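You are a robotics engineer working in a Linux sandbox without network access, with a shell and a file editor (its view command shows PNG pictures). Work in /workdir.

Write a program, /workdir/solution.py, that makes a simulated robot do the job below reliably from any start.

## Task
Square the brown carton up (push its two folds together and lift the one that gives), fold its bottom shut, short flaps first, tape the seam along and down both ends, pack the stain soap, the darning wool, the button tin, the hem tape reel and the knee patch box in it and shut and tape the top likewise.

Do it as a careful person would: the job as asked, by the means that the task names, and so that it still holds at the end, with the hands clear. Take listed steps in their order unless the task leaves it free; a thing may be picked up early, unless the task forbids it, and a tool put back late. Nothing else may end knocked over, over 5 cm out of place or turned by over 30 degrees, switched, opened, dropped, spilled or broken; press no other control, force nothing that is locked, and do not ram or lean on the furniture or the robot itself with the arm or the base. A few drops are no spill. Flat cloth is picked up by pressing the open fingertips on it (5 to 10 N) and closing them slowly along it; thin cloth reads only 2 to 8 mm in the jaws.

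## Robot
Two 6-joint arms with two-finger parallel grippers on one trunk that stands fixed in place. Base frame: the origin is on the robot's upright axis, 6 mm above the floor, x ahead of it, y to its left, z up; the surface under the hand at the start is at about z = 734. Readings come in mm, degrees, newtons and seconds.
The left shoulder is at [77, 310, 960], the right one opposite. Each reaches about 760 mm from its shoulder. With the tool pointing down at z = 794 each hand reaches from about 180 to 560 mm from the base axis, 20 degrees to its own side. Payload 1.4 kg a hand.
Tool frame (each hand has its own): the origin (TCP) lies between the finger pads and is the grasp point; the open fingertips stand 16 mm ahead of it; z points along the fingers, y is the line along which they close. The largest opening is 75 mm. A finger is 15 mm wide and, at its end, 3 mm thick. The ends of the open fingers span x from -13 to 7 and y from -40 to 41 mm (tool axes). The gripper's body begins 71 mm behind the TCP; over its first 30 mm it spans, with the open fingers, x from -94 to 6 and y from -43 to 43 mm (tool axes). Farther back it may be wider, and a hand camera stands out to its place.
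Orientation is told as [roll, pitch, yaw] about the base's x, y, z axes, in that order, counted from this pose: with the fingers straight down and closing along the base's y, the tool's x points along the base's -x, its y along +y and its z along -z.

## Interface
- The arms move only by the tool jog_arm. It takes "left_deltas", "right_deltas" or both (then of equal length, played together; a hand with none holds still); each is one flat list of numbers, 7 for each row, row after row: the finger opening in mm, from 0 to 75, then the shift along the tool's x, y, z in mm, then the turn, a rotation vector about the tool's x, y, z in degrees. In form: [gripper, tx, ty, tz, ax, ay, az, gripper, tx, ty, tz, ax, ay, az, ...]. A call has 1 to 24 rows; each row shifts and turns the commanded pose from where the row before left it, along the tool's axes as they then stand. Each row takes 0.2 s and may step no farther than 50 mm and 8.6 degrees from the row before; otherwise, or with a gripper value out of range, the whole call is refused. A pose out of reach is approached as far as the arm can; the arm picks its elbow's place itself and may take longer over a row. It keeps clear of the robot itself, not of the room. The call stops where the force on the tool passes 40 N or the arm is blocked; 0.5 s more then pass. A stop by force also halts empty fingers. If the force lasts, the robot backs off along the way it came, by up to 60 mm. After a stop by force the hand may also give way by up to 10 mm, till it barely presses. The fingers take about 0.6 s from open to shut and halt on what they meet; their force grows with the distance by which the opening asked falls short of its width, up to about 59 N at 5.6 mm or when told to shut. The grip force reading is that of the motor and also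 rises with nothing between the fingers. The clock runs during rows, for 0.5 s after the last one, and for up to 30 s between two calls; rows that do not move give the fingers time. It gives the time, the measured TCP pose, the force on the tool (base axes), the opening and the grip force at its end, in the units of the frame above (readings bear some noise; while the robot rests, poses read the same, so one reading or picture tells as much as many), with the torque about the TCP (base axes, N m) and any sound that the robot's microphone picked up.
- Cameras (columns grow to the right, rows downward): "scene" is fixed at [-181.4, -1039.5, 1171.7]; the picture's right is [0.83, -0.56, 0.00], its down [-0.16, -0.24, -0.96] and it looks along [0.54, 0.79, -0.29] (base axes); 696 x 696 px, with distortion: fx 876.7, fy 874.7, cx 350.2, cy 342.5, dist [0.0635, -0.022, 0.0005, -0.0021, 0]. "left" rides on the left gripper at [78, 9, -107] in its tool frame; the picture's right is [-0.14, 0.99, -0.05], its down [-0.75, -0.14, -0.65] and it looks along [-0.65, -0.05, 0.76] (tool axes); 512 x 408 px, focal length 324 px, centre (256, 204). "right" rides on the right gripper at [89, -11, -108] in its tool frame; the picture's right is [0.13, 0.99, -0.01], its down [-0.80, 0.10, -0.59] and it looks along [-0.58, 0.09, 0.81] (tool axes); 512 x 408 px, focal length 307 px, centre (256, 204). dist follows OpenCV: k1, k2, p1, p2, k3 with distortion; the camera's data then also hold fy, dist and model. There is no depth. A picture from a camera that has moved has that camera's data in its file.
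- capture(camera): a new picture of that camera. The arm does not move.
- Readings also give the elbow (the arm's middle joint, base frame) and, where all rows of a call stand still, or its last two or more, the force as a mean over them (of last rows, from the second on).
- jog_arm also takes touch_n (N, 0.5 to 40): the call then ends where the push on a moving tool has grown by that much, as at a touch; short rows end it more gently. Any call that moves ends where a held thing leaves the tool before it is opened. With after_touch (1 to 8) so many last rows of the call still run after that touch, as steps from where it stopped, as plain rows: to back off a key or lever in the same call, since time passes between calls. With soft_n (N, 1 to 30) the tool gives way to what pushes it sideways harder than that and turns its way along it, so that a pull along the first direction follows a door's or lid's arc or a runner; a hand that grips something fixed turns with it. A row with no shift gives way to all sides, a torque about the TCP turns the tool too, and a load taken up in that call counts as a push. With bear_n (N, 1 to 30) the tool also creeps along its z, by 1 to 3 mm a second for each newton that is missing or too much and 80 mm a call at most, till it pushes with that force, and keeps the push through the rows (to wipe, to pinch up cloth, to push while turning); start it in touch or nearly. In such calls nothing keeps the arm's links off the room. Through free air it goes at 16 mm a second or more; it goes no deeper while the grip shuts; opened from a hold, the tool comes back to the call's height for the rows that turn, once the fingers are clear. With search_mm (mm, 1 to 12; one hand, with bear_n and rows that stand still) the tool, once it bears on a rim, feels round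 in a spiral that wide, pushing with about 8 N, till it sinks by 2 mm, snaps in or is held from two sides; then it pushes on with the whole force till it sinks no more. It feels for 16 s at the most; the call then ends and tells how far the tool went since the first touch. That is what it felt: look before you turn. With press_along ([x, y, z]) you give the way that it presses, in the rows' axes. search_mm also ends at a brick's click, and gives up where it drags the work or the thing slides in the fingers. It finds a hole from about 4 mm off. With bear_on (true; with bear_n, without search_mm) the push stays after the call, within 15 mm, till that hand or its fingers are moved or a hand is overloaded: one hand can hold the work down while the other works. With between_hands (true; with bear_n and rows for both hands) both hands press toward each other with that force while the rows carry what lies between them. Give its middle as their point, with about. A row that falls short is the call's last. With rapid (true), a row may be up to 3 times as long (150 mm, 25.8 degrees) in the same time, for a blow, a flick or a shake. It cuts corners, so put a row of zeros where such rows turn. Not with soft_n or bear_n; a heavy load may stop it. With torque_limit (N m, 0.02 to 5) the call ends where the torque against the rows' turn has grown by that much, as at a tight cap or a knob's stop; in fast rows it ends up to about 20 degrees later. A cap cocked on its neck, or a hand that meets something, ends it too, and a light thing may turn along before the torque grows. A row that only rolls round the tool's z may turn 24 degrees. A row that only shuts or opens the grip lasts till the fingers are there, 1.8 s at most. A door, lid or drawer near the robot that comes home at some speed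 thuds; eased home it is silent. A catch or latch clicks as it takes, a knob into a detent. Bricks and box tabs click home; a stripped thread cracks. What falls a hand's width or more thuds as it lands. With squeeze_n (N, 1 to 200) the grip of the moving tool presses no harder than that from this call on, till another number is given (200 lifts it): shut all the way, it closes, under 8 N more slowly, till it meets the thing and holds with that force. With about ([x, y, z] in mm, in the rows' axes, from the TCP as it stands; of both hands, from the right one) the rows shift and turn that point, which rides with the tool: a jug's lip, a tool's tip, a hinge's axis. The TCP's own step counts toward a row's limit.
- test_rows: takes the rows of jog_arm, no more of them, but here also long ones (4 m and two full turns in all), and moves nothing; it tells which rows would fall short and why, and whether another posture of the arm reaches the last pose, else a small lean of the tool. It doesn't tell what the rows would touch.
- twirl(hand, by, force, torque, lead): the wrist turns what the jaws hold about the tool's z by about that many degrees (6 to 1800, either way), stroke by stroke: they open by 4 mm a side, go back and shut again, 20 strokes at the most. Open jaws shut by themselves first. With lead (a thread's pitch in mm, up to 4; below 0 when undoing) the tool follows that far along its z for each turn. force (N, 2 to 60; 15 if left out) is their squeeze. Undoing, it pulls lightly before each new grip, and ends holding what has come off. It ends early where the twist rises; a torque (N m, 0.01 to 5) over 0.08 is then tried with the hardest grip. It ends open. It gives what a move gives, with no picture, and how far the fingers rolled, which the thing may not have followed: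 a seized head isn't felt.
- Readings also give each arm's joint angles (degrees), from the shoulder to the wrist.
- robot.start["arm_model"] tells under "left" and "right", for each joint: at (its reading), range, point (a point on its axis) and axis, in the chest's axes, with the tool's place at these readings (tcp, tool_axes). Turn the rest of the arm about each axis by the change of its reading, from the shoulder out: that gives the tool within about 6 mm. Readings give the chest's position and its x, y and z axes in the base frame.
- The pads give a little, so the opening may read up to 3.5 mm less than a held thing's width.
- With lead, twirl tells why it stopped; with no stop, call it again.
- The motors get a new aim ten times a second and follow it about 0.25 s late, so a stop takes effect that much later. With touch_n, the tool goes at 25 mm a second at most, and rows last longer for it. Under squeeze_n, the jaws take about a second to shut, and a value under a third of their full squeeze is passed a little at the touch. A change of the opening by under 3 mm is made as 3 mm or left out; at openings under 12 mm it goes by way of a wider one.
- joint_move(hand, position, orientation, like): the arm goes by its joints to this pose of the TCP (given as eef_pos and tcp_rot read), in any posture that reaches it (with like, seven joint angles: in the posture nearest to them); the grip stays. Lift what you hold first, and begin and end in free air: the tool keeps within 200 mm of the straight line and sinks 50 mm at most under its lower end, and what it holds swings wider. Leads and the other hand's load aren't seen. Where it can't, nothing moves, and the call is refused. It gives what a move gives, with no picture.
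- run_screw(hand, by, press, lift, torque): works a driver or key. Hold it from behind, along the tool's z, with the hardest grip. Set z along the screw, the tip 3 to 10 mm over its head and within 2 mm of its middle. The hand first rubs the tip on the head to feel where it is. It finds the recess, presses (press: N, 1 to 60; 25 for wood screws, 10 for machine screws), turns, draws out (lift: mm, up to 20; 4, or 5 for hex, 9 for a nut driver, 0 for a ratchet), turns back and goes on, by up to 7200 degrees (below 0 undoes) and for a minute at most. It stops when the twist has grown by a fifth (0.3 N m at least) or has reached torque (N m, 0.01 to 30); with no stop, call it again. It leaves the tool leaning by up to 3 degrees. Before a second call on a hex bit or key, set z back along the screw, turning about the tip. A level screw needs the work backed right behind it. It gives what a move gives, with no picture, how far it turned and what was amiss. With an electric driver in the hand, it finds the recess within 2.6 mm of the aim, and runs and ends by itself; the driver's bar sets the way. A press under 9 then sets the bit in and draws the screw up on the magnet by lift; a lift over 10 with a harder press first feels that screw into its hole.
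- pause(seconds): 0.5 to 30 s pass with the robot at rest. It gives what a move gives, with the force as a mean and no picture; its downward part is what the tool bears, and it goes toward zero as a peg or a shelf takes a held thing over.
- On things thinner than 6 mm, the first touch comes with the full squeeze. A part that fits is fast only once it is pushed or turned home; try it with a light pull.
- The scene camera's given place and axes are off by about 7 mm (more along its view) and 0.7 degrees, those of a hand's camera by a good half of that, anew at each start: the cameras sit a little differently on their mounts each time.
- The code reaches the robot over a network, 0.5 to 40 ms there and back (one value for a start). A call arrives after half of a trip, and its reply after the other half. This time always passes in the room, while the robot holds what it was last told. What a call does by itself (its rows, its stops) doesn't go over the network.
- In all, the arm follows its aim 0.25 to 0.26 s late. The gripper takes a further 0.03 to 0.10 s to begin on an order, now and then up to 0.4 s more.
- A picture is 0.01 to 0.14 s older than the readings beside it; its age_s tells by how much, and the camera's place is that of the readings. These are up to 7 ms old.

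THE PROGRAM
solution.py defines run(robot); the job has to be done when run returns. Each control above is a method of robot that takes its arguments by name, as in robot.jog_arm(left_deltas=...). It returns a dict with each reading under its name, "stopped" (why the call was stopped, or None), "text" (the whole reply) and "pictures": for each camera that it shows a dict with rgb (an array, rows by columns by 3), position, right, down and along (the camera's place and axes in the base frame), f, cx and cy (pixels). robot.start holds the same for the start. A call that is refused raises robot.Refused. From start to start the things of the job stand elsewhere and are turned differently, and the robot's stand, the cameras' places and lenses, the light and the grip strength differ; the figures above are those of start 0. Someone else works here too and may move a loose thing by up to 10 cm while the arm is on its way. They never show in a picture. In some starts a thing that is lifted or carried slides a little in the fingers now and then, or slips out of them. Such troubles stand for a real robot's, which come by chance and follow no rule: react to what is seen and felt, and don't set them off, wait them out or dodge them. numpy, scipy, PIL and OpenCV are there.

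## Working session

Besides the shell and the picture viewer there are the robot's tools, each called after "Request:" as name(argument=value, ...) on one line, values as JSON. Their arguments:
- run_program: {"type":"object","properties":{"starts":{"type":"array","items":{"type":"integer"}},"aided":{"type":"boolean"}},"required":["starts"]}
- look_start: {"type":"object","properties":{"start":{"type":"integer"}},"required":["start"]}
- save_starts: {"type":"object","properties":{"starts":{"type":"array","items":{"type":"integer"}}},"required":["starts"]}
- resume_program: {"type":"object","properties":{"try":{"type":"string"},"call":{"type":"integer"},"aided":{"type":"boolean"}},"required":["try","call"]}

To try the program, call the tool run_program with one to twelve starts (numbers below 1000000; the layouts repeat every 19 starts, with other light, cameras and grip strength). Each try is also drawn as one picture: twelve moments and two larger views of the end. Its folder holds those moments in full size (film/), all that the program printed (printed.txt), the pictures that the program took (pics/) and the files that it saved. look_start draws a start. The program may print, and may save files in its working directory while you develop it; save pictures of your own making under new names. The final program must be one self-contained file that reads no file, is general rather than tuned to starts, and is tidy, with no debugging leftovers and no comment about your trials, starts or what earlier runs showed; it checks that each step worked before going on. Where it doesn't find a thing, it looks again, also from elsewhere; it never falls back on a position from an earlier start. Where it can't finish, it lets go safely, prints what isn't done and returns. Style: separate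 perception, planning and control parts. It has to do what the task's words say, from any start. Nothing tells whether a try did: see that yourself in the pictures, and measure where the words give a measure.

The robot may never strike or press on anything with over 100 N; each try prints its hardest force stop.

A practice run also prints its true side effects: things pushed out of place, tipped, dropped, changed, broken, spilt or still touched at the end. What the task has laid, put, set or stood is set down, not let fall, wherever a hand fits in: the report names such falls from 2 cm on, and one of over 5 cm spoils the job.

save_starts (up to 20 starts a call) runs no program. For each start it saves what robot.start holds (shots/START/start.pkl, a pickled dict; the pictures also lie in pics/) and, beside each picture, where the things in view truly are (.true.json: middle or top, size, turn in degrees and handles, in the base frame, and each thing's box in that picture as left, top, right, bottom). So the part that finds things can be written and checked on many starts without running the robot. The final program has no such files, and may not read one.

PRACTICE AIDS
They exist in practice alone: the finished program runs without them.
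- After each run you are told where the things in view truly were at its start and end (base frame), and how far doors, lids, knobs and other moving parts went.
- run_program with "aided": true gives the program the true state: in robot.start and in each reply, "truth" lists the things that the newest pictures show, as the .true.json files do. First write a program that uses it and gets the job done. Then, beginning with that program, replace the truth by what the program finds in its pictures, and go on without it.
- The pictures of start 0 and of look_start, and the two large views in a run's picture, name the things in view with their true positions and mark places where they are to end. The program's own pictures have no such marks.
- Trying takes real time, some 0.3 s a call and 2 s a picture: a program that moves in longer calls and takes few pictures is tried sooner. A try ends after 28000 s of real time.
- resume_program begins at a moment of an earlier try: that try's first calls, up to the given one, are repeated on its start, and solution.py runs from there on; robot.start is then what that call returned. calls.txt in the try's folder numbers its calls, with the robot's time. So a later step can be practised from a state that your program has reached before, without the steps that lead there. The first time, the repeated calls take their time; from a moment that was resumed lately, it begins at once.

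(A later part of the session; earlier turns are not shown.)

```bash
cd /workdir; cat src/50_paths.py src/70_control.py; cat dev/lab.py; cat solution.py; cat dev/use dev/last
```

```text
# ============================================================== planning: free paths

class Trouble(Exception):
    """A step that could not be done."""


@dataclass
class Space:
    """What one arm has to keep clear of."""
    hand: str
    carried: np.ndarray
    floor: float
    blocks: list
    other: tuple = None

    def clearance(self, q):
        centres, radii = arm_balls(self.hand, q, self.carried)
        gap = np.minimum(centres[..., 2] - self.floor, block_distance(centres, [STAND, *self.blocks]))
        if self.other is not None:
            there, size = self.other
            squares = (centres**2).sum(-1)[..., None] + (there**2).sum(-1)[..., None, :]
            apart = np.sqrt(np.abs(squares - 2 * centres @ np.swapaxes(there, -1, -2))) - size
            gap = np.minimum(gap, apart.min(-1) - 15)
        return (gap - radii).min(-1)

    def ease(self, tools, enough=15):
        """The lesser of the joints' room (degrees) and the clearance (mm) at each tool pose."""
        q = inverse(self.hand, tools)
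        return np.minimum(np.minimum(joint_room(q) - 3, self.clearance(q)), enough)


def best_of(score, spread, start=0, rounds=9, count=160):
    """Parameters with the highest score, and that score, by a narrowing random search."""
    rng = np.random.default_rng(0)
    spread = np.array(spread, float)
    kept = np.atleast_2d(start + 0 * spread)
    for k in range(rounds):
        size = count * (3 if k == 0 else 1)
        trials = kept[rng.integers(len(kept), size=size)] + rng.normal(size=(size, len(spread))) * spread * .62**k
        trials = np.r_[kept, trials]
        scores = score(trials)
        kept = trials[np.argsort(-scores)[:rounds + 1 - k]]
    return kept[0], scores.max()


def free_path(space, start, goal, wanted=25):
    """Joint angles at the corners of a clear path, by two growing trees."""
    reach = vec(8, 8, 7, 5, 4, 3)
    ends = space.clearance(np.array([start, goal])) - 2

    def clear(a, b):
        q = np.linspace(a, b, int(norm((b - a) * reach) / 10) + 2)
        need = np.minimum(ends[0] + .12 * norm((q - start) * reach), ends[1] + .12 * norm((q - goal) * reach))
        return (space.clearance(q) >= np.minimum(need, wanted)).all()

    def straighten(path):
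        kept, k = [path[0]], 0
        while k < len(path) - 1:
            k = next((j for j in range(len(path) - 1, k + 1, -1) if clear(path[k], path[j])), k + 1)
            kept.append(path[k])
        return kept

    if clear(start, goal):
        return [start, goal]
    rng = np.random.default_rng(0)
    trees = ([[start]], [[goal]])
    for k in range(1500):
        target = start + rng.random() * (goal - start) + rng.normal(size=6) * min(8 + k / 4, 45)
        target = np.clip(target, LOWEST + 6, HIGHEST - 6)
        branch = min(trees[k % 2], key=lambda b: norm((b[-1] - target) * reach))
        step = target - branch[-1]
        new = branch[-1] + step * min(1, rng.uniform(40, 200) / norm(step * reach))
        if not clear(branch[-1], new):
            continue
        trees[k % 2].append(branch + [new])
        facing = min(trees[1 - k % 2], key=lambda b: norm((b[-1] - new) * reach))
        if clear(new, facing[-1]):
            path = straighten(branch + [new] + facing[::-1])
            path = [q for a, b in zip(path, path[1:]) for q in np.linspace(a, b, 4, endpoint=False)] + path[-1:]
            return straighten(path[::-1])[::1 if k % 2 else -1]
    raise Trouble(f'the {space.hand} arm has no clear way')
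# ============================================================== control: arms

class Arm:
    """One soft arm: its calibration, where it is meant to be and what was last commanded."""

    def __init__(self, hand, reading):
        self.hand = hand
        self.zero = np.zeros(6)
        self.opening = 75.0
        self.push = np.zeros(3)         # force that the tool is to exert at its working point
        self.point = TIP
        self.load = (np.zeros(3), 0.0)  # centre and weight of what it carries
        self.held = np.zeros((0, 4))    # balls that cover what it carries
        self.note(reading)
        self.command = self.read_pose
        self.slack = np.zeros(6)
        self.aim = self.pose

    def note(self, reading):
        side = 1 if self.hand == 'right' else -1
        q = reading[f'{self.hand}_joint angles']
        self.read = vec(side * q[0], q[1], q[3] - 90, q[4], side * (90 - q[5]), side * q[6])
        roll, pitch, yaw = reading[f'{self.hand}_tcp_rot']
        self.read_pose = (shift(reading[f'{self.hand}_eef_pos']) @ turn('z', yaw) @ turn('y', pitch)
                          @ turn('x', roll) @ turn('y', 180))
        self.gap = reading[f'{self.hand}_opening']

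    @property
    def lag(self):
        return inverse(self.hand, self.command) - self.read

    @property
    def joints(self):
        return true_joints(self.hand, self.read, self.lag, self.zero)

    @property
    def pose(self):
        return forward(self.hand, self.joints)

    @property
    def force(self):
        """Force exerted at the working point, from the joints' lag."""
        poses = chain(self.hand, self.read)
        per_newton = levers(poses, apply(poses[6], self.point)) / (STIFFNESS * FRICTION)[:, None]
        return np.linalg.lstsq(per_newton, (self.lag - self.slack) / FRICTION, rcond=None)[0]

    @property
    def tip(self):
        return apply(self.pose, self.point)

    @property
    def miss(self):
        """What the working point lacks of its aim."""
        return apply(self.aim, self.point) - self.tip

    def spring(self, way):
        """The force that moves the working point this way against the arm's softness."""
        lever = levers(chain(self.hand, self.joints), self.tip)
        return np.linalg.solve(lever.T @ (lever * np.radians(1000) / STIFFNESS[:, None]), way)

    def balls(self, opening=None, tips=True):
        return np.r_[hand_balls(self.hand, self.opening if opening is None else opening, tips), self.held]

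    def row(self, aim, opening, push):
        """The row that brings the tool to aim, leading it by friction, load and the wanted push."""
        q = inverse(self.hand, aim)
        self.slack = np.clip(self.slack + 3 * (q - inverse(self.hand, self.aim)), -FRICTION, FRICTION)
        poses = chain(self.hand, q)
        centre, weight = self.load
        torque = levers(poses, apply(aim, self.point)) @ push + levers(poses, apply(aim, centre)) @ Z * weight
        lead = self.slack + torque / STIFFNESS
        motors = 2 * q - true_joints(self.hand, q, lead, self.zero) + lead
        command = forward(self.hand, np.clip(motors, LOWEST + .5, HIGHEST - .5))
        step = inv(self.command) @ command
        step = between(np.eye(4), step, 1 / max(1, norm(place(step)) / 49, norm(rotvec_of(step)) / 8.4))
        self.aim, self.opening, self.push, self.command = aim, opening, push, self.command @ step
        return [float(x) for x in (opening, *place(step), *rotvec_of(step))]

    def restart(self):
        """After a stop the robot counts rows from where the arm stands."""
        self.command, self.slack, self.push = self.read_pose, np.zeros(6), np.zeros(3)
        self.aim = self.pose


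Move = namedtuple('Move', 'poses opening push', defaults=(None, None, None))


class Motion:
    """Plays tool paths on the robot."""

    def __init__(self, robot):
        self.robot = robot
        self.arms = {hand: Arm(hand, robot.start) for hand in HANDS}

    def note(self, reply):
        for arm in self.arms.values():
            arm.note(reply)

    def wait(self, seconds):
        self.note(self.robot.pause(seconds=seconds))

    def play(self, moves, pace=10, rows=1, rest=0):
        """Lead each hand through its Move's poses, pace mm a row, in at least so many rows a stretch."""
        tracks = {}
        stretches = max(1 if m.poses is None else len(np.reshape(m.poses, (-1, 4, 4))) for m in moves.values())
        for hand, move in moves.items():
            arm = self.arms[hand]
            now = (arm.aim, arm.opening, arm.push)
            tracks[hand] = [np.concatenate([[old], np.broadcast_to(old if new is None else new, (stretches, *np.shape(old)))])
                            for old, new in zip(now, move)]
        steps = []
        for k in range(stretches):
            changes = [inv(poses[k]) @ poses[k + 1] for poses, _, _ in tracks.values()]
            count = int(np.ceil(max(rows, *(max(norm(place(c)) / pace, norm(rotvec_of(c)) / min(pace / 3, 5.5))
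                                            for c in changes))))
            for s in np.arange(1, count + 1) / count:
                steps.append({hand: (between(poses[k], poses[k + 1], s), (1 - s) * gaps[k] + s * gaps[k + 1],
                                     (1 - s) * pushes[k] + s * pushes[k + 1])
                              for hand, (poses, gaps, pushes) in tracks.items()})
        for hand in moves:
            if joint_room(inverse(hand, np.array([step[hand][0] for step in steps]))).min() < -2:
                raise Trouble(f'the {hand} arm cannot reach')
        steps += steps[-1:] * rest
        for first in range(0, len(steps), 24):
            reply = self.robot.jog_arm(**{
                f'{hand}_deltas': [x for step in steps[first:first + 24] for x in self.arms[hand].row(*step[hand])]
                for hand in moves})
            self.note(reply)
            if reply['stopped'] or 'out of reach' in reply['text']:
                for hand in moves:
                    self.arms[hand].restart()
                raise Trouble(f"a move was cut short ({reply['stopped'] or 'out of reach'})")

    def move(self, hand, poses=None, opening=None, push=None, **timing):
        self.play({hand: Move(poses, opening, push)}, **timing)

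    def space(self, hand, floor, blocks, opening=None, tips=True, alone=False):
        other = self.arms[OTHER[hand]]
        there = None if alone else arm_balls(other.hand, other.joints, other.balls())
        return Space(hand, self.arms[hand].balls(opening, tips), floor, blocks, there)

    def travel(self, space, goal, opening=None, pace=32):
        """Go through free air to a tool pose."""
        hand = space.hand
        corners = free_path(space, inverse(hand, self.arms[hand].aim), inverse(hand, goal))
        way = []
        for a, b in zip(corners, corners[1:]):
            fine = forward(hand, np.linspace(a, b, 11))
            changes = inv(fine[:-1]) @ fine[1:]
            count = int(10.5 * max(norm(place(changes)).max(), 6 * norm(rotvec_of(changes)).max()) / pace) + 4
            speed = np.minimum(np.minimum(np.arange(count), np.arange(count)[::-1]) + 1, 4)
            way += [a + s * (b - a) for s in np.cumsum(speed) / speed.sum()]
        self.move(hand, forward(hand, np.array(way)), opening, pace=40, rest=1)
"""dev harness: loads src/*.py into one namespace, adds truth, marks, dry runs"""
import glob,sys,os,pickle,json
for _f in sorted(glob.glob('/workdir/src/*.py')): exec(compile(open(_f).read(),_f,'exec'))
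np.set_printoptions(precision=1,suppress=True,linewidth=200)
I=lambda v:np.round(v).astype(int)
WALLS=('right','back','left','front')
class Spy:
    def __init__(s,robot): s.rb=robot;s.start=robot.start;s.r=dict(robot.start);s.n=0;s.Refused=getattr(robot,'Refused',KeyError);s.seen={};s.P=print;s.up(s.r)
    def up(s,r):
        s.T={t['name'].replace('brown carton ',''):t for t in r.get('truth',[])};s.seen.update(s.T)
    def __getattr__(s,name):
        def f(**k):
            r=getattr(s.rb,name)(**k);s.n+=1;s.r.update(r);s.up(s.r)
            ex=[l for l in r['text'].split('\n') if l and not l.startswith(('time','left_','right_','chest','left joints allow','right joints allow','taken'))]
            if ex: s.P('  #',s.n,ex)
            return r
        return f
class Lab(Motion):
    def __init__(s,robot,name=None):
        s.spy=Spy(robot);super().__init__(s.spy);s.dry=type(robot).__name__=='Dry';s.f=sys.stdout if s.dry else open('log.txt','w');s.spy.P=s.P
        s.L,s.R=s.arms['left'],s.arms['right'];s.v={};s.tz=748
        s.fixed=[Block(shift(474,135,771)@turn('z',-74),vec(95,145,23)),Block(shift(823,-141,880)@turn('z',0),vec(90,230,130))];s.gun=[Block(shift(508,-522,777)@turn('z',-21),vec(154,63,29))]
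        st=pickle.load(open('/workdir/dev/states/%s.pkl'%name,'rb')) if name else None
        if isinstance(st,dict):
            for h in HANDS: s.arms[h].__dict__.update(st['arms'][h])
            s.spy.n=st['n'];s.v=st['v'];s.spy.seen={**st['seen'],**s.spy.seen}
        else:
            for h,y in zip(HANDS,np.load('/workdir/dev/cal7.npy').reshape(2,-1)):
                a=s.arms[h];a.zero=y[:6]
                if st: p,R=st[0][h];a.command=frame(p,R[:,2],R[:,0]);a.slack=st[2][h];a.opening=st[3][h];s.spy.n=st[4]
                a.aim=a.pose
    def P(s,*a): print(*a,file=s.f,flush=True)
    def mark(s,name):
        s.wait(.5)
        if s.dry: return
        pickle.dump(dict(arms={h:a.__dict__ for h,a in s.arms.items()},n=s.spy.n,v=s.v,seen=s.spy.seen,r={k:v for k,v in s.spy.r.items() if k!='pictures'}),open('/workdir/dev/states/%s.pkl'%name,'wb'))
        s.P('MARK',name,os.path.basename(os.getcwd()),s.spy.n)
    def cap(s,*cs):
        for c in cs: s.spy.capture(camera=c)
    def carton(s): return true_carton(s.spy.T,s.spy.seen)
    def st(s,tag='',*hs):
        o=[]
        if not s.dry:
            c=s.carton();o=['C',I(place(c.pose)),'yaw %.0f tilt %.0f sq %.0f'%(heading(c.pose),acos(c.pose[2,2]),c.corner),'up',I(c.upper),'lo',I(c.lower)]
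        for h in hs:
            a=s.arms[h];o+=[h[0].upper()]+([I(apply(a.aim,a.point)),'q',I(inverse(h,a.aim))] if s.dry else ['dp',I(apply(a.pose,a.point)-apply(a.aim,a.point)),'F',a.force,'g',a.gap])
        s.P(s.spy.n,tag,*o)
def true_carton(T,seen):
    g=lambda n:seen.get(n,{}).get('now',0)
    th=[T[n]['now'] if n!='back wall' else 180-T[n]['now'] for n in('right wall','left wall','back wall') if n in T] or [g('right wall')]
    c=Carton(np.eye(4),float(np.mean(th)),tuple(g(w+' bottom flap') for w in WALLS),tuple(g(w+' top flap') for w in WALLS));A=[];B=[]
    for k,w in enumerate(WALLS):
        n='brown carton' if k==3 else w+' wall'
        if n in T: A.append(place(c.wall(k)));B.append(T[n]['centre'])
        for lo,e in enumerate((' bottom flap',' top flap')):
            if w+e in T: A+=[place(c.flap(k,None,lo)),place(c.flap_block(k,None,lo).pose)];B+=[T[w+e]['pivot'],T[w+e]['centre']]
    A,B=np.array(A),np.array(B);R=spin(Rotation.align_vectors(B-B.mean(0),A-A.mean(0))[0].as_rotvec(degrees=True));P=shift(B.mean(0))@R@shift(-A.mean(0))
    if P[2,2]<-.7: sw=lambda a:(a[2],a[1],a[0],a[3]);return Carton(P@turn('y',180),180-c.corner,sw(c.lower),sw(c.upper))
    return replace(c,pose=P)
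class Dry:
    def __init__(s,what):
        if str(what).isdigit():
            s.start=pickle.load(open(f'/workdir/shots/{what}/start.pkl','rb'));T={}
            for c in['scene','left','right']:
                for t in json.load(open(f'/workdir/shots/{what}/pics/000_{c}.true.json'))['things']: T.setdefault(t['name'],t)
            s.start['truth']=list(T.values());st=None
        else: st=pickle.load(open(f'/workdir/dev/states/{what}.pkl','rb'));s.start=st['r'] if isinstance(st,dict) else st[-1]
        s.c={h:Arm(h,s.start).command if st is None else st['arms'][h]['command'] if isinstance(st,dict) else frame(st[0][h][0],st[0][h][1][:,2],st[0][h][1][:,0]) for h in HANDS};s.r=dict(s.start)
    def reply(s,**k):
        r=s.r;r.update(text='',stopped=None,pictures={})
        for h in HANDS:
            for d in np.reshape(k.get(h+'_deltas',[]),(-1,7)):
                s.c[h]=T=s.c[h]@shift(d[1:4])@spin(d[4:]);a=inverse(h,T);g=1 if h=='right' else -1;r[h+'_opening']=max(d[0],3)
                r[h+'_eef_pos']=list(place(T));r[h+'_tcp_rot']=list(Rotation.from_matrix((T@turn('y',180))[:3,:3]).as_euler('xyz',degrees=True));r[h+'_joint angles']=[g*a[0],a[1],0,a[2]+90,a[3],90-g*a[4],g*a[5]]
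        return r
    jog_arm=pause=capture=reply
if __name__=='__main__':
    import importlib; getattr(importlib.import_module(sys.argv[1]),(sys.argv[3:] or ['run'])[0])(Dry(sys.argv[2]))
import sys; sys.path.insert(0,'/workdir/dev')
from q3 import run as run
#!/bin/bash
printf "import sys; sys.path.insert(0,'/workdir/dev')\nfrom $1 import ${2:-run} as run\n" > /workdir/solution.py
#!/bin/bash
ls -d /workdir/runs/* | sort -V | tail -${1:-1} | head -1
```

```bash
cd /workdir/dev; for f in q1 q3 e8 f2 f7 f4; do echo "#### $f"; cat $f.py; done
```

```text
#### q1
from t3 import *
def lying(O,th): return Carton(O@shift(110+75*cos(th),0,BOARD+75*sin(th))@turn('x',90),th)
def items(b): return [Block(shift(t['centre'])@turn('z',t['yaw']),np.array(t['size'])/2) for n,t in b.spy.seen.items() if n in('stain soap','darning wool','button tin','hem tape reel','knee patch box','goods board')]
def square(b,slide=60,G=45,lam=18):
    c=b.carton();O=c.pose@turn('x',-90)@shift(-110-75*cos(c.corner),0,0);O=shift(*place(O)[:2],b.tz)@turn('z',heading(O));L,R=b.L,b.R;u=axis(O,'x');v=axis(O,'y');B=items(b)+b.gun+b.fixed[1:]
    at=lambda th:O@shift(np.interp(th,[35,80],[0,slide]),0,0)
    down=frame(0*Z,-Z,-Y)
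    def left(x,th,off=0,up=0): th=np.asarray(th,float);return at(th)@shift(-3-off,0,2+up)@turn('y',-np.interp(th,[55,100],[30,54]))@down@turn('y',x[...,None,0])@shift(-TIP)
    inner=TIP+Y*(G/2+1.5)*np.sign(axis(down,'y')@-X)
    def right(x,th,off=0,up=0): th=np.asarray(th,float);return at(th)@shift(220+150*cos(th)+off-(G+1.5)/cos(lam)+np.interp(th,[0,100,135],[0,3,12]),0,7+150*sin(th)+up)@turn('y',lam)@down@turn('y',x[...,None,0])@shift(-inner)
    S=np.array([2,40,70,90,108]);sl=b.space('left',b.tz,B,0,tips=False,alone=True);sl.carried=sl.carried[sl.carried[:,2]<-30]
    xl,s=best_of(lambda x:sl.ease(left(x,S)).min(1)-.1*abs(x[:,0]),[20]);b.P('left',xl,s)
    sr=b.space('right',b.tz,B,G,tips=False,alone=True);xr,s=best_of(lambda x:sr.ease(right(x,np.r_[S,135])).min(1)-.1*abs(x[:,0]),[20]);b.P('right',xr,s)
    b.travel(b.space('left',b.tz,B+c.blocks()),left(xl,[2],15,30)[0],0);b.travel(b.space('right',b.tz,B+c.blocks()),right(xr,[2],15,30)[0],G);R.point=inner
    def st(tag):
        if b.dry: return b.st(tag,*HANDS)
        c=b.carton();M=inv(O)@c.pose;f=lambda a:I(apply(inv(O),a.tip))
        b.P(b.spy.n,tag,'th %.1f'%c.corner,'fold',I(apply(M,(-110-75*cos(c.corner),-75*sin(c.corner),0))),'rot',I(rotvec_of(M@turn('x',-90))),'L',f(L),I(O[:3,:3].T@L.force),'R',f(R),I(O[:3,:3].T@R.force),'miss',I(O[:3,:3].T@R.miss),'D %.1f'%norm(R.tip-L.tip))
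    def go(th,H,V,Vl=8,off=0,up=0,side=0,**k): b.play(dict(left=Move(left(xl,[th],off),None,H*u-Vl*Z),right=Move(right(xr,[th],off,up),None,-H*u-V*Z+side*v)),**{'pace':6,'rows':3,**k});st('%.0f H%.0f V%.0f'%(th,H,V))
    go(2,0,2,3,15,3);go(2,3,2,3,0,3);b.cap('scene','left','right');go(2,8,2,5,0,3);go(2,14,1,8,0,3)
    go(12,16,2.5);go(26,18,4)
    D=norm(R.tip-L.tip)
    for H in range(20,37,2):
        go(26,H,H*.2+1)
        if norm(R.tip-L.tip)<D-6: break
    b.cap('scene');b.mark('gave')
    rho=lambda th:150*sin(th)/(185+150*cos(th));T=min(8,H*(sin(26)-rho(26)*cos(26))-1.5*cos(26))
    for th in(32,39,47,56,66,77,88,98,108):
        H=(T+1.5*cos(th))/(sin(th)-rho(th)*cos(th));go(th,H,rho(th)*H+1.5,Vl=5);T+=.15*R.miss@(Z*cos(th)-u*sin(th))
    b.cap('scene');V=T/(.2*sin(th)-cos(th));go(th,.2*V,V,Vl=0)
    b.move('left',L.aim@shift(0,0,-60),push=0*Z);b.travel(b.space('left',b.tz,B+lying(at(th),th).blocks()),forward('left',vec(-15,-25,10,70,0,0)));st('left gone')
    for th in(116,124,132,137):
        V=T/(.2*sin(th)-cos(th));b.move('right',right(xr,[th]),push=-V*(Z+.2*u),pace=6,rows=3);st('%.0f V%.0f'%(th,V));T+=.1*R.miss@(Z*cos(th)-u*sin(th))
    b.cap('scene');A=np.array([125,115,105,95,85,75]);b.move('right',right(xr,A),push=-(Z+.25*u)*V*vec(.85,.7,.5,.2,0,0)[:,None],pace=6);b.move('right',right(xr,[75],10,30));st('back');R.point=TIP;b.cap('scene');b.mark('open2')
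def run(robot):
    b=Lab(robot);square(b)
#### q3
from q1 import *
def origin(b):
    c=b.carton();O=c.pose@turn('x',-90)@shift(-110-75*cos(c.corner),0,0);return shift(*place(O)[:2],b.tz)@turn('z',heading(O))
def stq(b,O,tag):
    L,R=b.L,b.R
    if b.dry: return b.st(tag,*HANDS)
    c=b.carton();M=inv(O)@c.pose;f=lambda a:I(apply(inv(O),a.tip))
    b.P(b.spy.n,tag,'th %.1f'%c.corner,'fold',I(apply(M,(-110-75*cos(c.corner),-75*sin(c.corner),0))),'rot',I(rotvec_of(M@turn('x',-90))),I(c.upper),'L',f(L),I(O[:3,:3].T@L.force),'R',f(R),I(O[:3,:3].T@R.force),'miss',I(O[:3,:3].T@R.miss))
def point(x): return turn('z',x[...,0])@turn('y',90+x[...,1])@turn('z',x[...,2])@shift(-TIP)
def crack(b):
    c=b.carton();O=origin(b);L,R=b.L,b.R;u=axis(O,'x');v=axis(O,'y');B=items(b)+b.gun+b.fixed[1:]
    left=lambda x,y,z:O@shift(132,y,z)@point(x)
    right=lambda x,th,off=0,up=0:O@shift(220+(141+off)*cos(th),-104,2+141*sin(th)+up)@point(x[...,None,:])
    sl=b.space('left',b.tz,B+c.blocks(),0,tips=False,alone=True);sl.carried=sl.carried[sl.carried[:,2]<-30]
    xl,s=best_of(lambda x:np.minimum(sl.ease(left(x,-140,6)),sl.ease(left(x,-105,3)))+10*(abs(axis(left(x,0,0),'y')@unit(v+Z))+axis(left(x,0,0),'z')@unit(v-Z)),[15,10,40],vec(-20,50,-60));b.P('left',xl,s-20)
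    sr=b.space('right',b.tz,B,0,tips=False,alone=True);sr.carried=sr.carried[sr.carried[:,2]<-30];S=np.array([0,30,60.])
    xr,s=best_of(lambda x:sr.ease(right(x,S,15)).min(1)+15*(abs(axis(right(x,S)[:,0],'y')@unit(Z-u))+axis(right(x,S)[:,0],'z')@unit(-u-Z)),[15,10,40],vec(70,50,70));b.P('right',xr,s-30)
    b.travel(b.space('left',b.tz,B+c.blocks()),left(xl,-140,30),0);b.travel(b.space('right',b.tz,B+c.blocks()),right(xr,S[:1],25,30)[0],0)
    b.play(dict(left=Move(left(xl,-140,0),None,-3*Z),right=Move(right(xr,S[:1],25,-2),None,-3*Z)),pace=6,rest=1);stq(b,O,'table');zl=L.tip[2]-b.tz;zr=R.tip[2]-b.tz
    b.move('left',left(xl,-138,zl+8),push=0*Z,rows=3);stq(b,O,'up')
    e=L.miss[2];b.move('left',left(xl,-113,zl+8+.7*e),pace=5);stq(b,O,'in');b.cap('left')
    b.move('left',left(xl,-109,zl+3),push=-4*Z,rows=4);stq(b,O,'down');b.move('left',push=-20*Z,rows=5);stq(b,O,'press');b.cap('left')
    b.move('right',right(xr,S[:1],0,zr-2),push=-1.5*Z-1*u,pace=6);stq(b,O,'under');b.cap('right')
    T=0
    for th in(3,8,14,21,29,38,48,58):
        T=np.clip(T+.25*R.miss@(Z*cos(th)-u*sin(th))+(1.5 if th<15 else 0),0,9);a=max(th,42);H=T*sin(a)/cos(a-th);V=T*cos(a)/cos(a-th)
        b.play(dict(left=Move(None,None,H*u-20*Z),right=Move(right(xr,np.array([th]),0,zr),None,-max(H,2)*u+V*Z)),pace=6,rows=3);stq(b,O,'%d T%.1f'%(th,T))
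    b.cap('scene');b.move('right',right(xr,vec(48,38,28,18)),push=R.push*vec(.6,.3,0,0)[:,None],pace=6);b.move('left',push=-3*Z,rows=3);b.move('right',right(xr,vec(18),30));b.move('left',left(xl,-150,30),push=0*Z);stq(b,O,'rest');b.mark('cracked')
def run(robot):
    b=Lab(robot);crack(b)
#### e8
from plan import *
def run(robot):
    b=Bot(robot,'open');tz=748;h='right'
    def pose(a,out=0,g=0):
        P=V(np.interp(a,[0,60],[586,365]),-203,tz+np.interp(a,[0,10,55,63],[0,14,14,-2]))
        pit=np.interp(a,[0,60,90],[28,72,80]);R=ry(pit)@rx(-90)@TZ
        H=P+ry(a)@V(-176,0,153)
        return H-ry(pit if g==0 or a else 0)@X*55-out*X,R,g
    b.go(right=(pose(0,45)[0],ry(33)@rx(-90)@TZ,60),left=lean('left',V(330,80,930),V(1,-1,-1.5),-Z,75),joint=True)
    b.go(right=pose(0,0,60),step=10,hold=1);b.show('at');b.cap('scene');b.ang()
    b.go(right=pose(0),n=3,hold=2);b.show('shut');b.ang()
    for a0,a1 in((0,54),(54,66),(66,90)):
        b.play({h:[pose(a) for a in range(a0+2,a1+1,2)]});b.show(a1,h);b.cap('scene');b.ang()
    b.mark('stoodheld')
    b.go(right=pose(90,0,40),hold=2);b.ang()
    b.go(right=(pose(90)[0]+50*Z,ry(68)@rx(-90)@TZ),step=8);b.cap('scene','left');b.ang()
    b.mark('stood')
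    b.save()
#### f2
from lab import *
G=40
def fold_plan(b,h,c,k,top,mid,r=58):
    a0=c.upper[k];best=None
    def gap(A): return np.interp(A,[mid,mid+1,mid+20],[3,15,G])
    for side in(1,-1):
        def poses(x,A,out=0,side=side,like=None):
            A=np.asarray(A,float);x=x[...,None,:];grip=turn('y',180+x[...,1])@turn('z',90-90*side);A2=A if like is None else 0*A+like
            R=c.flap(k,np.minimum(A2,mid))@grip;R[...,:3,3]=0
            R=spin(x[...,2:5]*np.interp(A2,[mid,min(top,110)],[0,1])[...,None])@R
            p=place(c.flap(k,A)@shift(x[...,0],1.5,r+out))
            return shift(p)@R@shift(-TIP-side*Y*gap(A2)[...,None]/2)
        A1=np.linspace(a0,mid,3);A2=np.linspace(mid+8,top,5);B=b.fixed+c.blocks([k])
        s1=b.space(h,b.tz,B,G,tips=False,alone=True)
        s0=b.space(h,b.tz,B,4,tips=False,alone=True);own=Space(h,np.array([v for v in hand_balls(h,G) if v[2]<-30]),0,[c.flap_block(k,A2)])
        def score(x):
            P=poses(x,A2)
            return np.min(np.c_[s0.ease(poses(x,A1)),s1.ease(np.concatenate([poses(x,[a0],30),P],1)),own.ease(P)*2],1)-.02*abs(x[:,0])-.03*abs(x[:,1])-np.maximum(abs(x[:,0])-50,0)-.02*norm(x[:,2:]-x0[2:])
        x0=np.r_[0,0,-mid*axis(c.flap(k),'x')]
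        x,s=best_of(score,[25,25,15,15,25],x0)
        if best is None or s>best[0]: best=(s,x,poses)
    return (*best,gap)
def fold(b,h,k,top=125,mid=57):
    c=b.carton();s,x,poses,gap=fold_plan(b,h,c,k,top,mid);b.P('fold',h,k,'%.0f'%s,x);a0=c.upper[k];arm=b.arms[h];o=axis(c.wall(k),'y');w=1.4 if k%2 else 1
    way=lambda A:-(Z+o*np.interp(A,[20,48,57,90,130],[0,.33,.22,0,-.25])[:,None])
    b.travel(b.space(h,b.tz,b.fixed+b.gun+c.blocks(),40),poses(x,[a0],30)[0],40)
    b.move(h,poses(x,[a0]),pace=8);b.move(h,opening=0,rows=4,rest=2);b.st('pinched',h)
    S=np.linspace(a0,mid,6)[1:];b.move(h,poses(x,S),push=way(S)*np.linspace(3,7*w,5)[:,None],pace=6,rest=1);b.st('bent',h)
    b.move(h,poses(x,[mid+1]),15,rest=2)
    for i,a in enumerate(np.linspace(mid+1,top,int((top-mid)/5))[1:]):
        V=np.clip(-arm.force[2]+.7,5,11*w);b.move(h,poses(x,[a]),gap(a),push=V*way([a]),rows=2,pace=12)
        if i%2 or a==top: b.st('%.0f %.0f'%(a,V),h)
        if norm(place(arm.pose)-place(arm.aim))>22: break
    b.cap('scene');b.wait(5);b.st('dwell',h)
    P=poses(x,np.linspace(a,a-45,4)[1:],like=a);b.move(h,np.r_[P,shift(20*Z)@P[-1:]],push=arm.push*vec(.55,.2,0,0)[:,None],pace=6);b.st('back')
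def run(robot):
    b=Lab(robot,'stood');b.st()
    b.travel(b.space('left',b.tz,b.fixed+b.carton().blocks()),forward('left',vec(-15,-25,10,70,0,0)))
    fold(b,'right',0);b.mark('s0')
    fold(b,'right',2);b.wait(20);b.st();b.mark('s2')
#### f7
from f6 import *
from f4 import carry
def tuck(b,h,k,top=149,r=58):
    c=b.carton();best=None;half=(180-top)/2;g=2*r*sin(half)+2*BOARD*cos(half);G=62
    for side in(0,180):
        def poses(x,up,side=side):
            up=np.asarray(up,float);x=x[...,None,:];lean=half+x[...,2]
            return shift(up[:,None]*Z+np.interp(up,[0,50],[0,8])[:,None]*-axis(c.wall(k),'y'))@c.flap(k,180-half)@shift(x[...,0],0,r*cos(half))@turn('x',-x[...,2]*np.interp(up,[0,50],[1,1]))@turn('y',x[...,1])@turn('z',side)@shift(-TIP)
        sp=b.space(h,b.tz,b.fixed+[c.flap_block(j) for j in LONG]+[c.wall_block(j) for j in LONG],G,alone=True)
        x,s=best_of(lambda x:sp.ease(poses(x,[0,30,80])).min(1)-.02*abs(x[:,0])-.02*abs(x[:,1])-.03*x[:,2]**2,[20,20,5])
        if best is None or s>best[0]: best=(s,x,poses)
    s,x,poses=best;b.P('tuck',k,s,x,g)
    b.travel(b.space(h,b.tz,b.fixed+b.gun+c.blocks(),G),poses(x,[80])[0],G)
    b.move(h,poses(x,[50,25,0]),push=-Z*vec(1,3,3.5)[:,None],pace=7,rest=1);b.st('in',h)
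    b.move(h,opening=g,push=-Z*2.5,rows=4,rest=1);b.st('squeezed',h);b.cap('scene')
    b.move(h,opening=G,rows=2);b.move(h,poses(x,[25,50,80]),push=-Z*vec(1,0,0)[:,None],pace=8);b.st()
def run(robot):
    b=Lab(robot,'s2');tuck(b,'right',2);tuck(b,'right',0);b.mark('tucked');carry(b,'right',(470,-215),172);b.mark('turned')
    if b.dry: c=b.carton();c=replace(c,pose=shift(470,-215,874)@turn('z',172));b.carton=lambda:c
    longs(b);b.mark('long')
    if b.dry: c=b.carton();b.carton=lambda:c.folded(LONG,47)
    if min(b.carton().upper)<35: return
    take(b);hold(b,0);b.cap('scene','left')
    if b.dry: b.carton=lambda:c.folded(LONG,90)
    c=b.carton();P=lid(c)
    b.travel(b.space('right',b.tz,b.fixed+c.blocks(),22),gunat(P,-150,10,28)@b.v['g'],pace=20);b.cap('scene');gunst(b,'ready');b.mark('ready')
#### f4
from f2 import *
def carry(b,h,to,yaw):
    c=b.carton();best=None;S=np.linspace(0,1,5);p0=place(c.pose)
    d=wrap(yaw-heading(c.pose),180)
    for k in LONG:
      for by in(d,d-180*np.sign(d)):
        for flip in(0,180):
            def way(S,by=by): return shift(p0+S[:,None]*(vec(*to,p0[2])-p0))@turn('z',by*S)@shift(-p0)
            def grip(x,out=0,k=k,flip=flip): return c.flap(k,c.upper[k]+x[...,2])@shift(x[...,0],0,50+out)@turn('y',180+x[...,1])@turn('z',flip)@shift(-TIP)
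            s0=b.space(h,b.tz,b.fixed+c.blocks([k]),40,tips=False,alone=True)
            def score(x): return np.min(np.c_[s0.ease(grip(x)),s0.ease(grip(x,35)),joint_room(inverse(h,way(S)@grip(x)[:,None]))-3],1)-.03*abs(x[:,0])-.03*abs(x[:,1])-.02*x[:,2]**2-np.maximum(abs(x[:,0])-70,0)
            x,s=best_of(score,[30,25,4],rounds=6);s-=abs(by)/40
            if best is None or s>best[0]: best=(s,x,grip,way,k,by)
    s,x,grip,way,k,by=best;b.P('carry',s,x,k,by)
    b.travel(b.space(h,b.tz,b.fixed+b.gun+c.blocks(),40),grip(x,35),40);b.move(h,grip(x),pace=8);b.move(h,opening=0,rows=4,rest=2);b.st('pinched',h)
    b.move(h,way(np.linspace(0,1,9)[1:])@grip(x),pace=12,rest=2);b.st('there',h)
    b.move(h,opening=40,rows=3);b.move(h,way(S[-1:])@grip(x,40));b.cap('scene');b.st()
def run(robot):
    b=Lab(robot,'s2');carry(b,'right',(470,-215),172);b.mark('turned')
    if b.dry: c=b.carton();b.carton=lambda:replace(c,pose=shift(470,-215,874)@turn('z',172))
    for k in LONG: fold(b,'right',k,top=90)
    b.mark('long')
```

```bash
cd /workdir/dev; for f in f5 f6 g1 t1 t2 t3; do echo "#### $f"; cat $f.py; done
```

```text
#### f5
from f2 import *
from g1 import grasp,gunat,ROLLER
def lid(c):
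    P=c.pose@shift(0,0,HEIGHT/2+BOARD/2);return P if P[0,0]<0 else P@turn('z',180)
def hold(b,along=0,a0=None,blocks=[]):
    h='left';c=b.carton();P=lid(c);a0=a0 or min(c.upper[1],c.upper[3]);r=67
    def geo(x,A,up=0):
        x=x[...,None,:];A=np.asarray(A,float);half=76.75-r*sin(A)+1.75*cos(A)
        return P@shift(along,0,r*cos(A)+1.75*sin(A)-1.75+up)@turn('z',180+x[...,0])@turn('y',90+x[...,1])@shift(-TIP),np.minimum(2*half/cos(x[...,0]),75)
    A=np.linspace(a0,90,3);sp=b.space(h,b.tz,b.fixed+blocks+c.blocks(range(4))+[c.flap_block(k,A) for k in LONG],40,alone=True);sp.carried=sp.carried[sp.carried[:,2]<-30]
    x,s=best_of(lambda x:sp.ease(geo(x,A)[0]).min(1)-.15*abs(x[:,0]),[10,10],vec(-30,35));b.P('hold',s,x)
    T,g=geo(x,[a0],25);b.travel(b.space(h,b.tz,b.fixed+blocks+c.blocks(),75),T[0],min(75,g[0]+15));b.move(h,geo(x,[a0])[0],pace=6);b.st('on',h)
    for a in np.linspace(a0,90,6)[1:] if a0<89 else [90]:
        b.move(h,*geo(x,[a]),push=-Z*14*((a-a0+1)/(91-a0)),pace=4,rows=3);b.st('%.0f'%a,h)
def gunballs():
    B=[(x,-17.2,0,19) for x in(-140,-110,-80,-50)]+[(38.5+28*cos(a),7.5+28*sin(a),0,34) for a in range(0,360,60)]+[(x,y,z,14) for x,y in((141,-50),(128,-33),(105,-40)) for z in(-16,14)]
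    return np.array(B,float)
def take(b,t=30,x=-50):
    h='right';G0=shift(508,-522,777)@turn('z',-21);g=grasp(t,x);T=G0@g;b.v['g']=g;arm=b.R
    b.travel(b.space(h,b.tz,b.fixed+b.gun+b.carton().blocks(),55),shift(70*Z)@T,55);b.move(h,T,pace=8,rest=1);b.move(h,opening=0,rows=4,rest=2);b.st('gun',h)
    B=gunballs();arm.held=np.c_[apply(inv(g),B[:,:3]),B[:,3]];arm.point=apply(inv(g),ROLLER)
    for w in(2,4,5): arm.load=(apply(inv(g),(15,-5,-3)),w);b.move(h,shift(2*w*Z)@T,rows=2)
    b.move(h,shift(90*Z)@T)
def gunst(b,tag):
    t=b.spy.T.get('red tape gun');b.st(tag,'right')
    if t: b.P('      gun err',I(t['centre']-place(b.R.pose@inv(b.v['g']))),'roller',I(apply(inv(lid(b.carton()))@b.R.pose,b.R.point)))
def run(robot):
    b=Lab(robot,'turned')
    for k in LONG: fold(b,'right',k,top=82,mid=48)
    b.mark('long')
    if b.dry: c=b.carton();b.carton=lambda:c.folded(LONG,47)
    take(b);hold(b,0);b.cap('scene','left')
    if b.dry: b.carton=lambda:c.folded(LONG,90)
    c=b.carton();P=lid(c)
    b.travel(b.space('right',b.tz,b.fixed+c.blocks(),22),gunat(P,-150,10,28)@b.v['g'],pace=20);b.cap('scene');gunst(b,'ready');b.mark('ready')
#### f6
from f5 import *
def longs(b,top=88,r=60):
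    c=b.carton();ks=sorted(LONG,key=lambda k:place(c.wall(k))[1]);K=dict(right=ks[0],left=ks[1]);pose={};A=np.linspace(0,90,4)
    for h,k in K.items():
        o=axis(c.wall(k),'y')
        def poses(x,A,off=0,k=k,o=o): return shift(place(c.flap(k,np.asarray(A,float))@shift(0,BOARD/2+1+off,r)))@spin(x[...,None,:]*vec(1,1,1,0)[:x.shape[-1]] if 0 else x[...,None,:3])@frame(0*Z,-o-Z,-Z)@turn('z',x[...,None,3])@shift(-TIP)
        wall=Block(frame(place(c.pose)-o*300,o,Z),vec(900,900,300))
        sp=b.space(h,b.tz,b.fixed+c.blocks([k])+[wall],0,tips=False,alone=True);own=b.space(h,b.tz,[c.flap_block(k,A)],0,tips=False,alone=True)
        x,s=best_of(lambda x:np.min(np.c_[sp.ease(poses(x,A)),sp.ease(poses(x,[0],25)),1.5*own.ease(poses(x,A))],1)-.03*norm(x[:,:3]),[20,20,20,60]);b.P('longs',h,s,x)
        pose[h]=lambda A,off=0,x=x,poses=poses:poses(x,A,off)
    for h,k in K.items(): b.travel(b.space(h,b.tz,b.fixed+b.gun+c.blocks()),pose[h]([c.upper[k]],25)[0],0)
    b.play({h:Move(pose[h]([c.upper[k]])) for h,k in K.items()},pace=6);b.st('on',*HANDS)
    model=lambda k,a:-np.interp(a,[0,10,30],[0,3.5,6])*axis(c.flap(k,a),'y');last=0
    for a in(4,8,12,17,23,30,38,46,55,65,76,top):
        mv={}
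        for h,k in K.items():
            arm=b.arms[h];F=arm.push+.7*arm.spring(arm.miss)+model(k,a)-model(k,last);F*=min(1,13/norm(F));mv[h]=Move(pose[h]([a]),None,F)
        b.play(mv,pace=4,rows=2);last=a;b.st(a,*HANDS)
    b.cap('scene')
    b.play({h:Move(np.r_[pose[h]([70,55,45]),pose[h]([40],20)],None,b.arms[h].push*vec(.5,0,0,0)[:,None]) for h,k in K.items()},pace=6);b.st('back')
def run(robot):
    b=Lab(robot,'turned');longs(b);b.mark('long')
    if b.dry: c=b.carton();b.carton=lambda:c.folded(LONG,47)
    take(b);hold(b,0);b.cap('scene','left')
    if b.dry: b.carton=lambda:c.folded(LONG,90)
    c=b.carton();P=lid(c)
    b.travel(b.space('right',b.tz,b.fixed+c.blocks(),22),gunat(P,-150,10,28)@b.v['g'],pace=20);b.cap('scene');gunst(b,'ready');b.mark('ready')
#### g1
from lab import *
ROLLER=vec(141.5,-50.5,0)
def grasp(t,x=-55,flip=0): return shift(x,-17.2,-5)@turn('y',180-t)@turn('z',flip)
def gunat(P,along,up,beta):
    """P: frame on the lid's middle, x = travel"""
    return P@shift(along,0,up)@turn('y',beta)@frame(0*Z,Y,-Z)@shift(-ROLLER)
if __name__=='__main__':
  for flip,t0,ps in((0,45,(150,165,180,195,210)),(0,0,(180,200,220)),(180,10,(60,75,90,105,120,135,150,165,180))):
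    for psi in ps:
      o=[]
      for bs in(0,15,25):
        def sc(x):
            x=x[:,None];sp=Space('right',hand_balls('right',22),745,[]);e=[]
            for z in(925,855):
                P=shift(x[...,0],x[...,1],z)@turn('z',psi);T=gunat(P,vec(-125,-125,125,125),vec(-50,12,12,-50),vec(bs,bs+20,48,48))@grasp(x[...,2],x[...,3],flip);e.append(sp.ease(T,30).min(1))
            x=x[:,0];pen=np.maximum(abs(x-vec(505,-215,20,-80))-vec(55,45,50,35),0).sum(1)
            return np.min(e,0)-pen
        x,s=best_of(sc,[30,30,20,20],vec(500,-210,t0,-60));o+=['|',bs,'%.0f'%s,I(x)]
      print(flip,psi,*o)
#### t1
from f7 import *
from scipy.optimize import least_squares
def true_gun(b):
    t=b.spy.T['red tape gun'];G=b.R.pose@inv(b.v['g'])
    def res(x):
        T=G@shift(x[:3])@spin(x[3:]);return np.r_[place(T)-t['centre'],apply(T,(-93.5,-17.2,0))-t['handles'][0],wrap(heading(T)-t['yaw'])*norm(T[:2,0]),acos(T[2,2])-t['tilt'],x[3:]*.02]
    x=least_squares(res,np.zeros(6)).x;return G@shift(x[:3])@spin(x[3:]),x
def gs(b,tag):
    b.st(tag,'right')
    if b.dry or 'red tape gun' not in b.spy.T: return
    G,x=true_gun(b);M=inv(lid(b.carton()))@G;b.P('       roller',I(apply(M,ROLLER)),'beta %.0f'%atan2(-M[0,0],-M[2,0]),'slip',I(x),[v for k,v in b.spy.T.items() if 'tape' in k and k not in('red tape gun','hem tape reel')])
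def go(b,P,along,up,beta,fx=0,fz=0,**k): b.move('right',gunat(P,along,up,beta)@b.v['g'],push=axis(P,'x')*fx+Z*fz,**{'pace':5,'rows':2,**k});gs(b,(along,up,beta))
def run(robot):
    b=Lab(robot,'ready');G,x=true_gun(b);b.P(x);b.v['g']=inv(G)@b.R.pose;b.R.point=apply(inv(b.v['g']),ROLLER);P=lid(b.carton())
    b.R.load=(b.R.load[0],4.3)
    go(b,P,-145,-35,20);go(b,P,-125,-35,20,1);go(b,P,-125,-35,20,5);b.cap('scene')
    go(b,P,-125,-18,20,5);go(b,P,-125,0,22,5,0);go(b,P,-122,9,24,4,-4);go(b,P,-113,12,26,1,-7);b.cap('scene')
    go(b,P,-90,12,28,1,-8);go(b,P,-70,12,28,1,-8);b.cap('scene');b.mark('t1')
    go(b,P,-70,40,28);b.cap('scene')
#### t2
from t1 import *
END=113.5;RR=12;W=END+RR
def gs(b,tag):
    if b.dry: return b.st(tag,'right')
    c=b.carton();P=lid(c);o=[]
    if 'red tape gun' in b.spy.T: G,x=true_gun(b);M=inv(P)@G;o=['rol',I(apply(M,ROLLER)),'b%.0f'%atan2(-M[0,0],-M[2,0]),'slip %.0f'%norm(x[3:])]
    b.P(b.spy.n,tag,I(apply(inv(b.v['P']),place(P)))[:2],'%.0f'%heading(P),I(c.upper[1::2]),*o,'F',P[:3,:3].T@b.R.force-4.8*Z)
def roll(b,P,way,v):
    arm=b.R;R=P[:3,:3]
    for along,up,beta,press,pull in way:
        n=Z if up>5 else X*np.sign(along);F=R@((v['T']*vec(cos(pull),0,sin(pull)) if pull is not None else 0)-press*n)
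        b.move('right',gunat(P,along,up,beta)@b.v['g'],push=F+v['x'],pace=5,rows=2)
        m=R.T@arm.miss;m=m-n*(m@n)*(press>0);v['x']=.85*v['x']+.6*arm.spring(R@m);v['x']*=min(1,3/norm(v['x']));gs(b,'%.0f,%.0f'%(along,up))
def aside(b,P,along=-40,y=58):
    h='left';c=b.carton();a=b.L;b.move(h,shift(20*Z)@a.aim,push=0*Z,rows=4)
    T=shift(apply(P,(along,-y,0)))@turn('z',-65)@turn('y',90+40)@shift(-TIP);b.move(h,shift(25*Z)@T,0);b.move(h,T,pace=5);b.move(h,push=-20*Z,rows=4);b.st('aside',h)
def run(robot):
    b=Lab(robot,'ready');G,x=true_gun(b);b.v['g']=inv(G)@b.R.pose;b.R.point=apply(inv(b.v['g']),ROLLER);P=b.v['P']=lid(b.carton());b.R.load=(b.R.load[0],4.4)
    v=b.v['v']=dict(T=2.3,x=np.zeros(3));b.move('left',push=-22*Z)
    roll(b,P,[(-140,-36,20,0,None),(-W,-36,19,1,None),(-W,-36,19,5.5,None),(-W,-28,19,5.5,90),(-W,-20,20,5.5,90),(-W,-10,21,5,90),(-W,5,23,0,90),(-W+5,22,26,0,80),(-108,24,28,0,45),(-103,12,30,2,0),(-100,12,30,8,0),(-85,12,32,9,0),(-70,12,34,9,0),(-70,12,34,9,None)],v);b.cap('scene')
    aside(b,P);roll(b,P,[(s,12,np.interp(s,[-70,100],[34,48]),9,0) for s in(-55,-30,0,30,60,85,100)],v);b.cap('scene');b.mark('t2')
    roll(b,P,[(106,12,50,6,0),(120,12,50,0,0),(134,4,50,0,-30),(136,-8,50,0,-60),(W,-12,50,2,-90),(W,-15,50,5.5,-90),(W,-30,50,5.5,-90),(W,-45,50,5.5,-90)],v);b.cap('scene');b.mark('t3')
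    roll(b,P,[(W,-45-(50-be)/3,be,5,-90) for be in(42,34,26,18)],v)
    b.cap('scene');go(b,P,150,-50,18);b.cap('scene');b.mark('t4')
#### t3
from t2 import *
CAM={h:None for h in HANDS}
def cam(h):
    p,d,a={'left':((78,9,-107),(-.75,-.14,-.65),(-.65,-.05,.76)),'right':((89,-11,-108),(-.8,.1,-.59),(-.58,.09,.81))}[h]
    return frame(vec(*p),vec(*a),np.cross(d,a))
def look(b,h,at,dirn,dist,blocks):
    sp=b.space(h,b.tz,b.fixed+blocks,75)
    def pose(x): return frame(at,dirn,Y+.01*X)@spin(x[...,:3]*vec(1,1,0))@turn('z',x[...,2])@shift(0,0,-dist-x[...,3])@turn('x',-10)@inv(cam(h))
    x,s=best_of(lambda x:sp.ease(pose(x))-.2*norm(x[:,:2])-.05*abs(x[:,3]),[20,20,120,30]);b.P('look',s,x);b.travel(sp,pose(x),75);b.cap(h)
def put(b):
    T=shift(508,-522,777)@turn('z',-21)@b.v['g'];h='right';b.travel(b.space(h,b.tz,b.fixed+b.carton().blocks(),22),shift(60*Z)@T,pace=20);b.move(h,T,pace=6);b.R.load=(b.R.load[0],0);b.move(h,push=-2*Z,rows=3)
    b.move(h,opening=55,push=0*Z,rows=3);b.R.held=np.zeros((0,4));b.R.point=TIP;b.move(h,shift(80*Z)@T)
def run(robot):
    b=Lab(robot,'t4');b.P(b.R.lag,b.R.slack);b.move('left',shift(40*Z)@b.L.aim,push=0*Z);put(b);b.st();c=b.carton();P=lid(c)
    look(b,'left',apply(P,(-90,0,0)),unit(vec(.2,-.8,-.5)),180,c.blocks())
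    b.travel(b.space('left',b.tz,b.fixed+b.carton().blocks()),forward('left',vec(-15,-25,10,70,0,0)))
    look(b,'right',apply(P,(-100,0,0)),unit(vec(-.3,.6,-.6)),180,c.blocks()+b.gun)
    look(b,'right',apply(P,(0,0,0)),unit(vec(.3,0,-1)),200,c.blocks()+b.gun)
    look(b,'right',apply(P,(113,0,-30)),unit(vec(1,.2,-.7)),180,c.blocks()+b.gun);b.mark('taped')
```

View /workdir/start0/pics/000_scene.png

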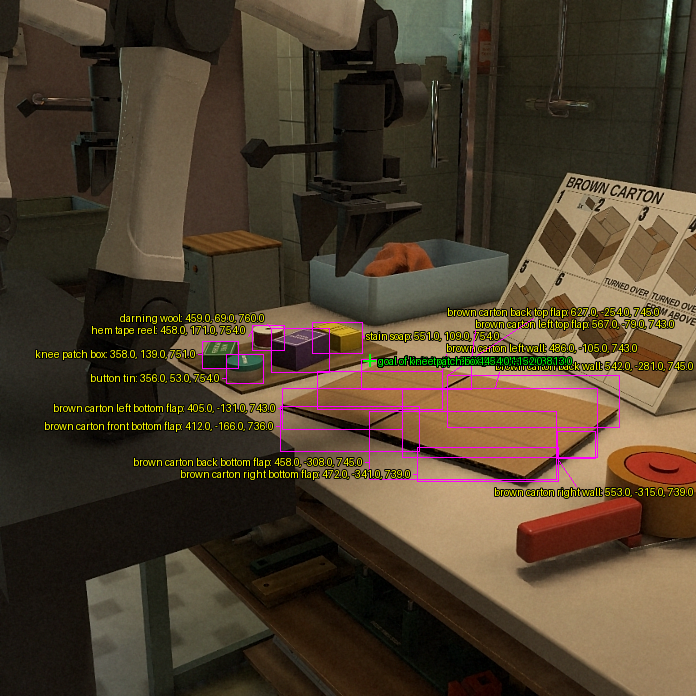

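```bash
cd /workdir; sed -i 's/vec(-20,50,-60))/np.array([vec(70,50,r) for r in(-90,90)]))/; s/vec(70,50,70))/np.array([vec(170,50,r) for r in(-90,90)]))/' dev/q3.py; python3 dev/lab.py q3 7
```

```text
left [90.1 45.  90.1] 14.999996727398184
right [164.8  95.7  47.5] 3.155973976164262
6 table L [ 357 -150  748] q [-71  70 -33  36  43  23] R [ 402 -403  748] q [-10  40  13  37  -6 -39]
7 up L [ 359 -150  733] q [-71  72 -34  35  42  24] R [ 402 -403  748] q [-10  40  13  37  -6 -39]
8 in L [ 384 -149  736] q [-68  74 -37  34  42  27] R [ 402 -403  748] q [-10  40  13  37  -6 -39]
10 down L [ 388 -149  728] q [-68  75 -38  34  42  28] R [ 402 -403  748] q [-10  40  13  37  -6 -39]
11 press L [ 388 -149  728] q [-68  75 -38  34  42  28] R [ 402 -403  748] q [-10  40  13  37  -6 -39]
13 under L [ 388 -149  728] q [-68  75 -38  34  42  28] R [ 401 -378  731] q [ -6  42  15  34  -6 -36]
15 3 T5.0 L [ 388 -149  728] q [-68  75 -38  34  42  28] R [ 401 -377  740] q [ -6  41  14  35  -6 -36]
16 8 T2.6 L [ 388 -149  728] q [-68  75 -38  34  42  28] R [ 401 -376  752] q [ -6  39  14  38  -6 -35]
17 14 T0.3 L [ 388 -149  728] q [-68  75 -38  34  42  28] R [ 401 -373  767] q [ -6  37  14  40  -6 -35]
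18 21 T0.0 L [ 388 -149  728] q [-68  75 -38  34  42  28] R [ 401 -368  783] q [ -5  35  13  43  -6 -34]
19 29 T0.0 L [ 388 -149  728] q [-68  75 -38  34  42  28] R [ 401 -360  801] q [ -4  33  12  47  -6 -33]
20 38 T0.0 L [ 388 -149  728] q [-68  75 -38  34  42  28] R [ 400 -348  819] q [ -2  31  10  50  -6 -31]
21 48 T0.0 L [ 388 -149  728] q [-68  75 -38  34  42  28] R [ 400 -331  837] q [  1  29   9  54  -5 -28]
22 58 T0.0 L [ 388 -149  728] q [-68  75 -38  34  42  28] R [ 399 -311  852] q [  4  28   7  57  -5 -25]
27 rest L [ 347 -150  778] q [-72  66 -32  41  43  22] R [ 402 -399  794] q [ -9  34  11  45  -6 -39]
```

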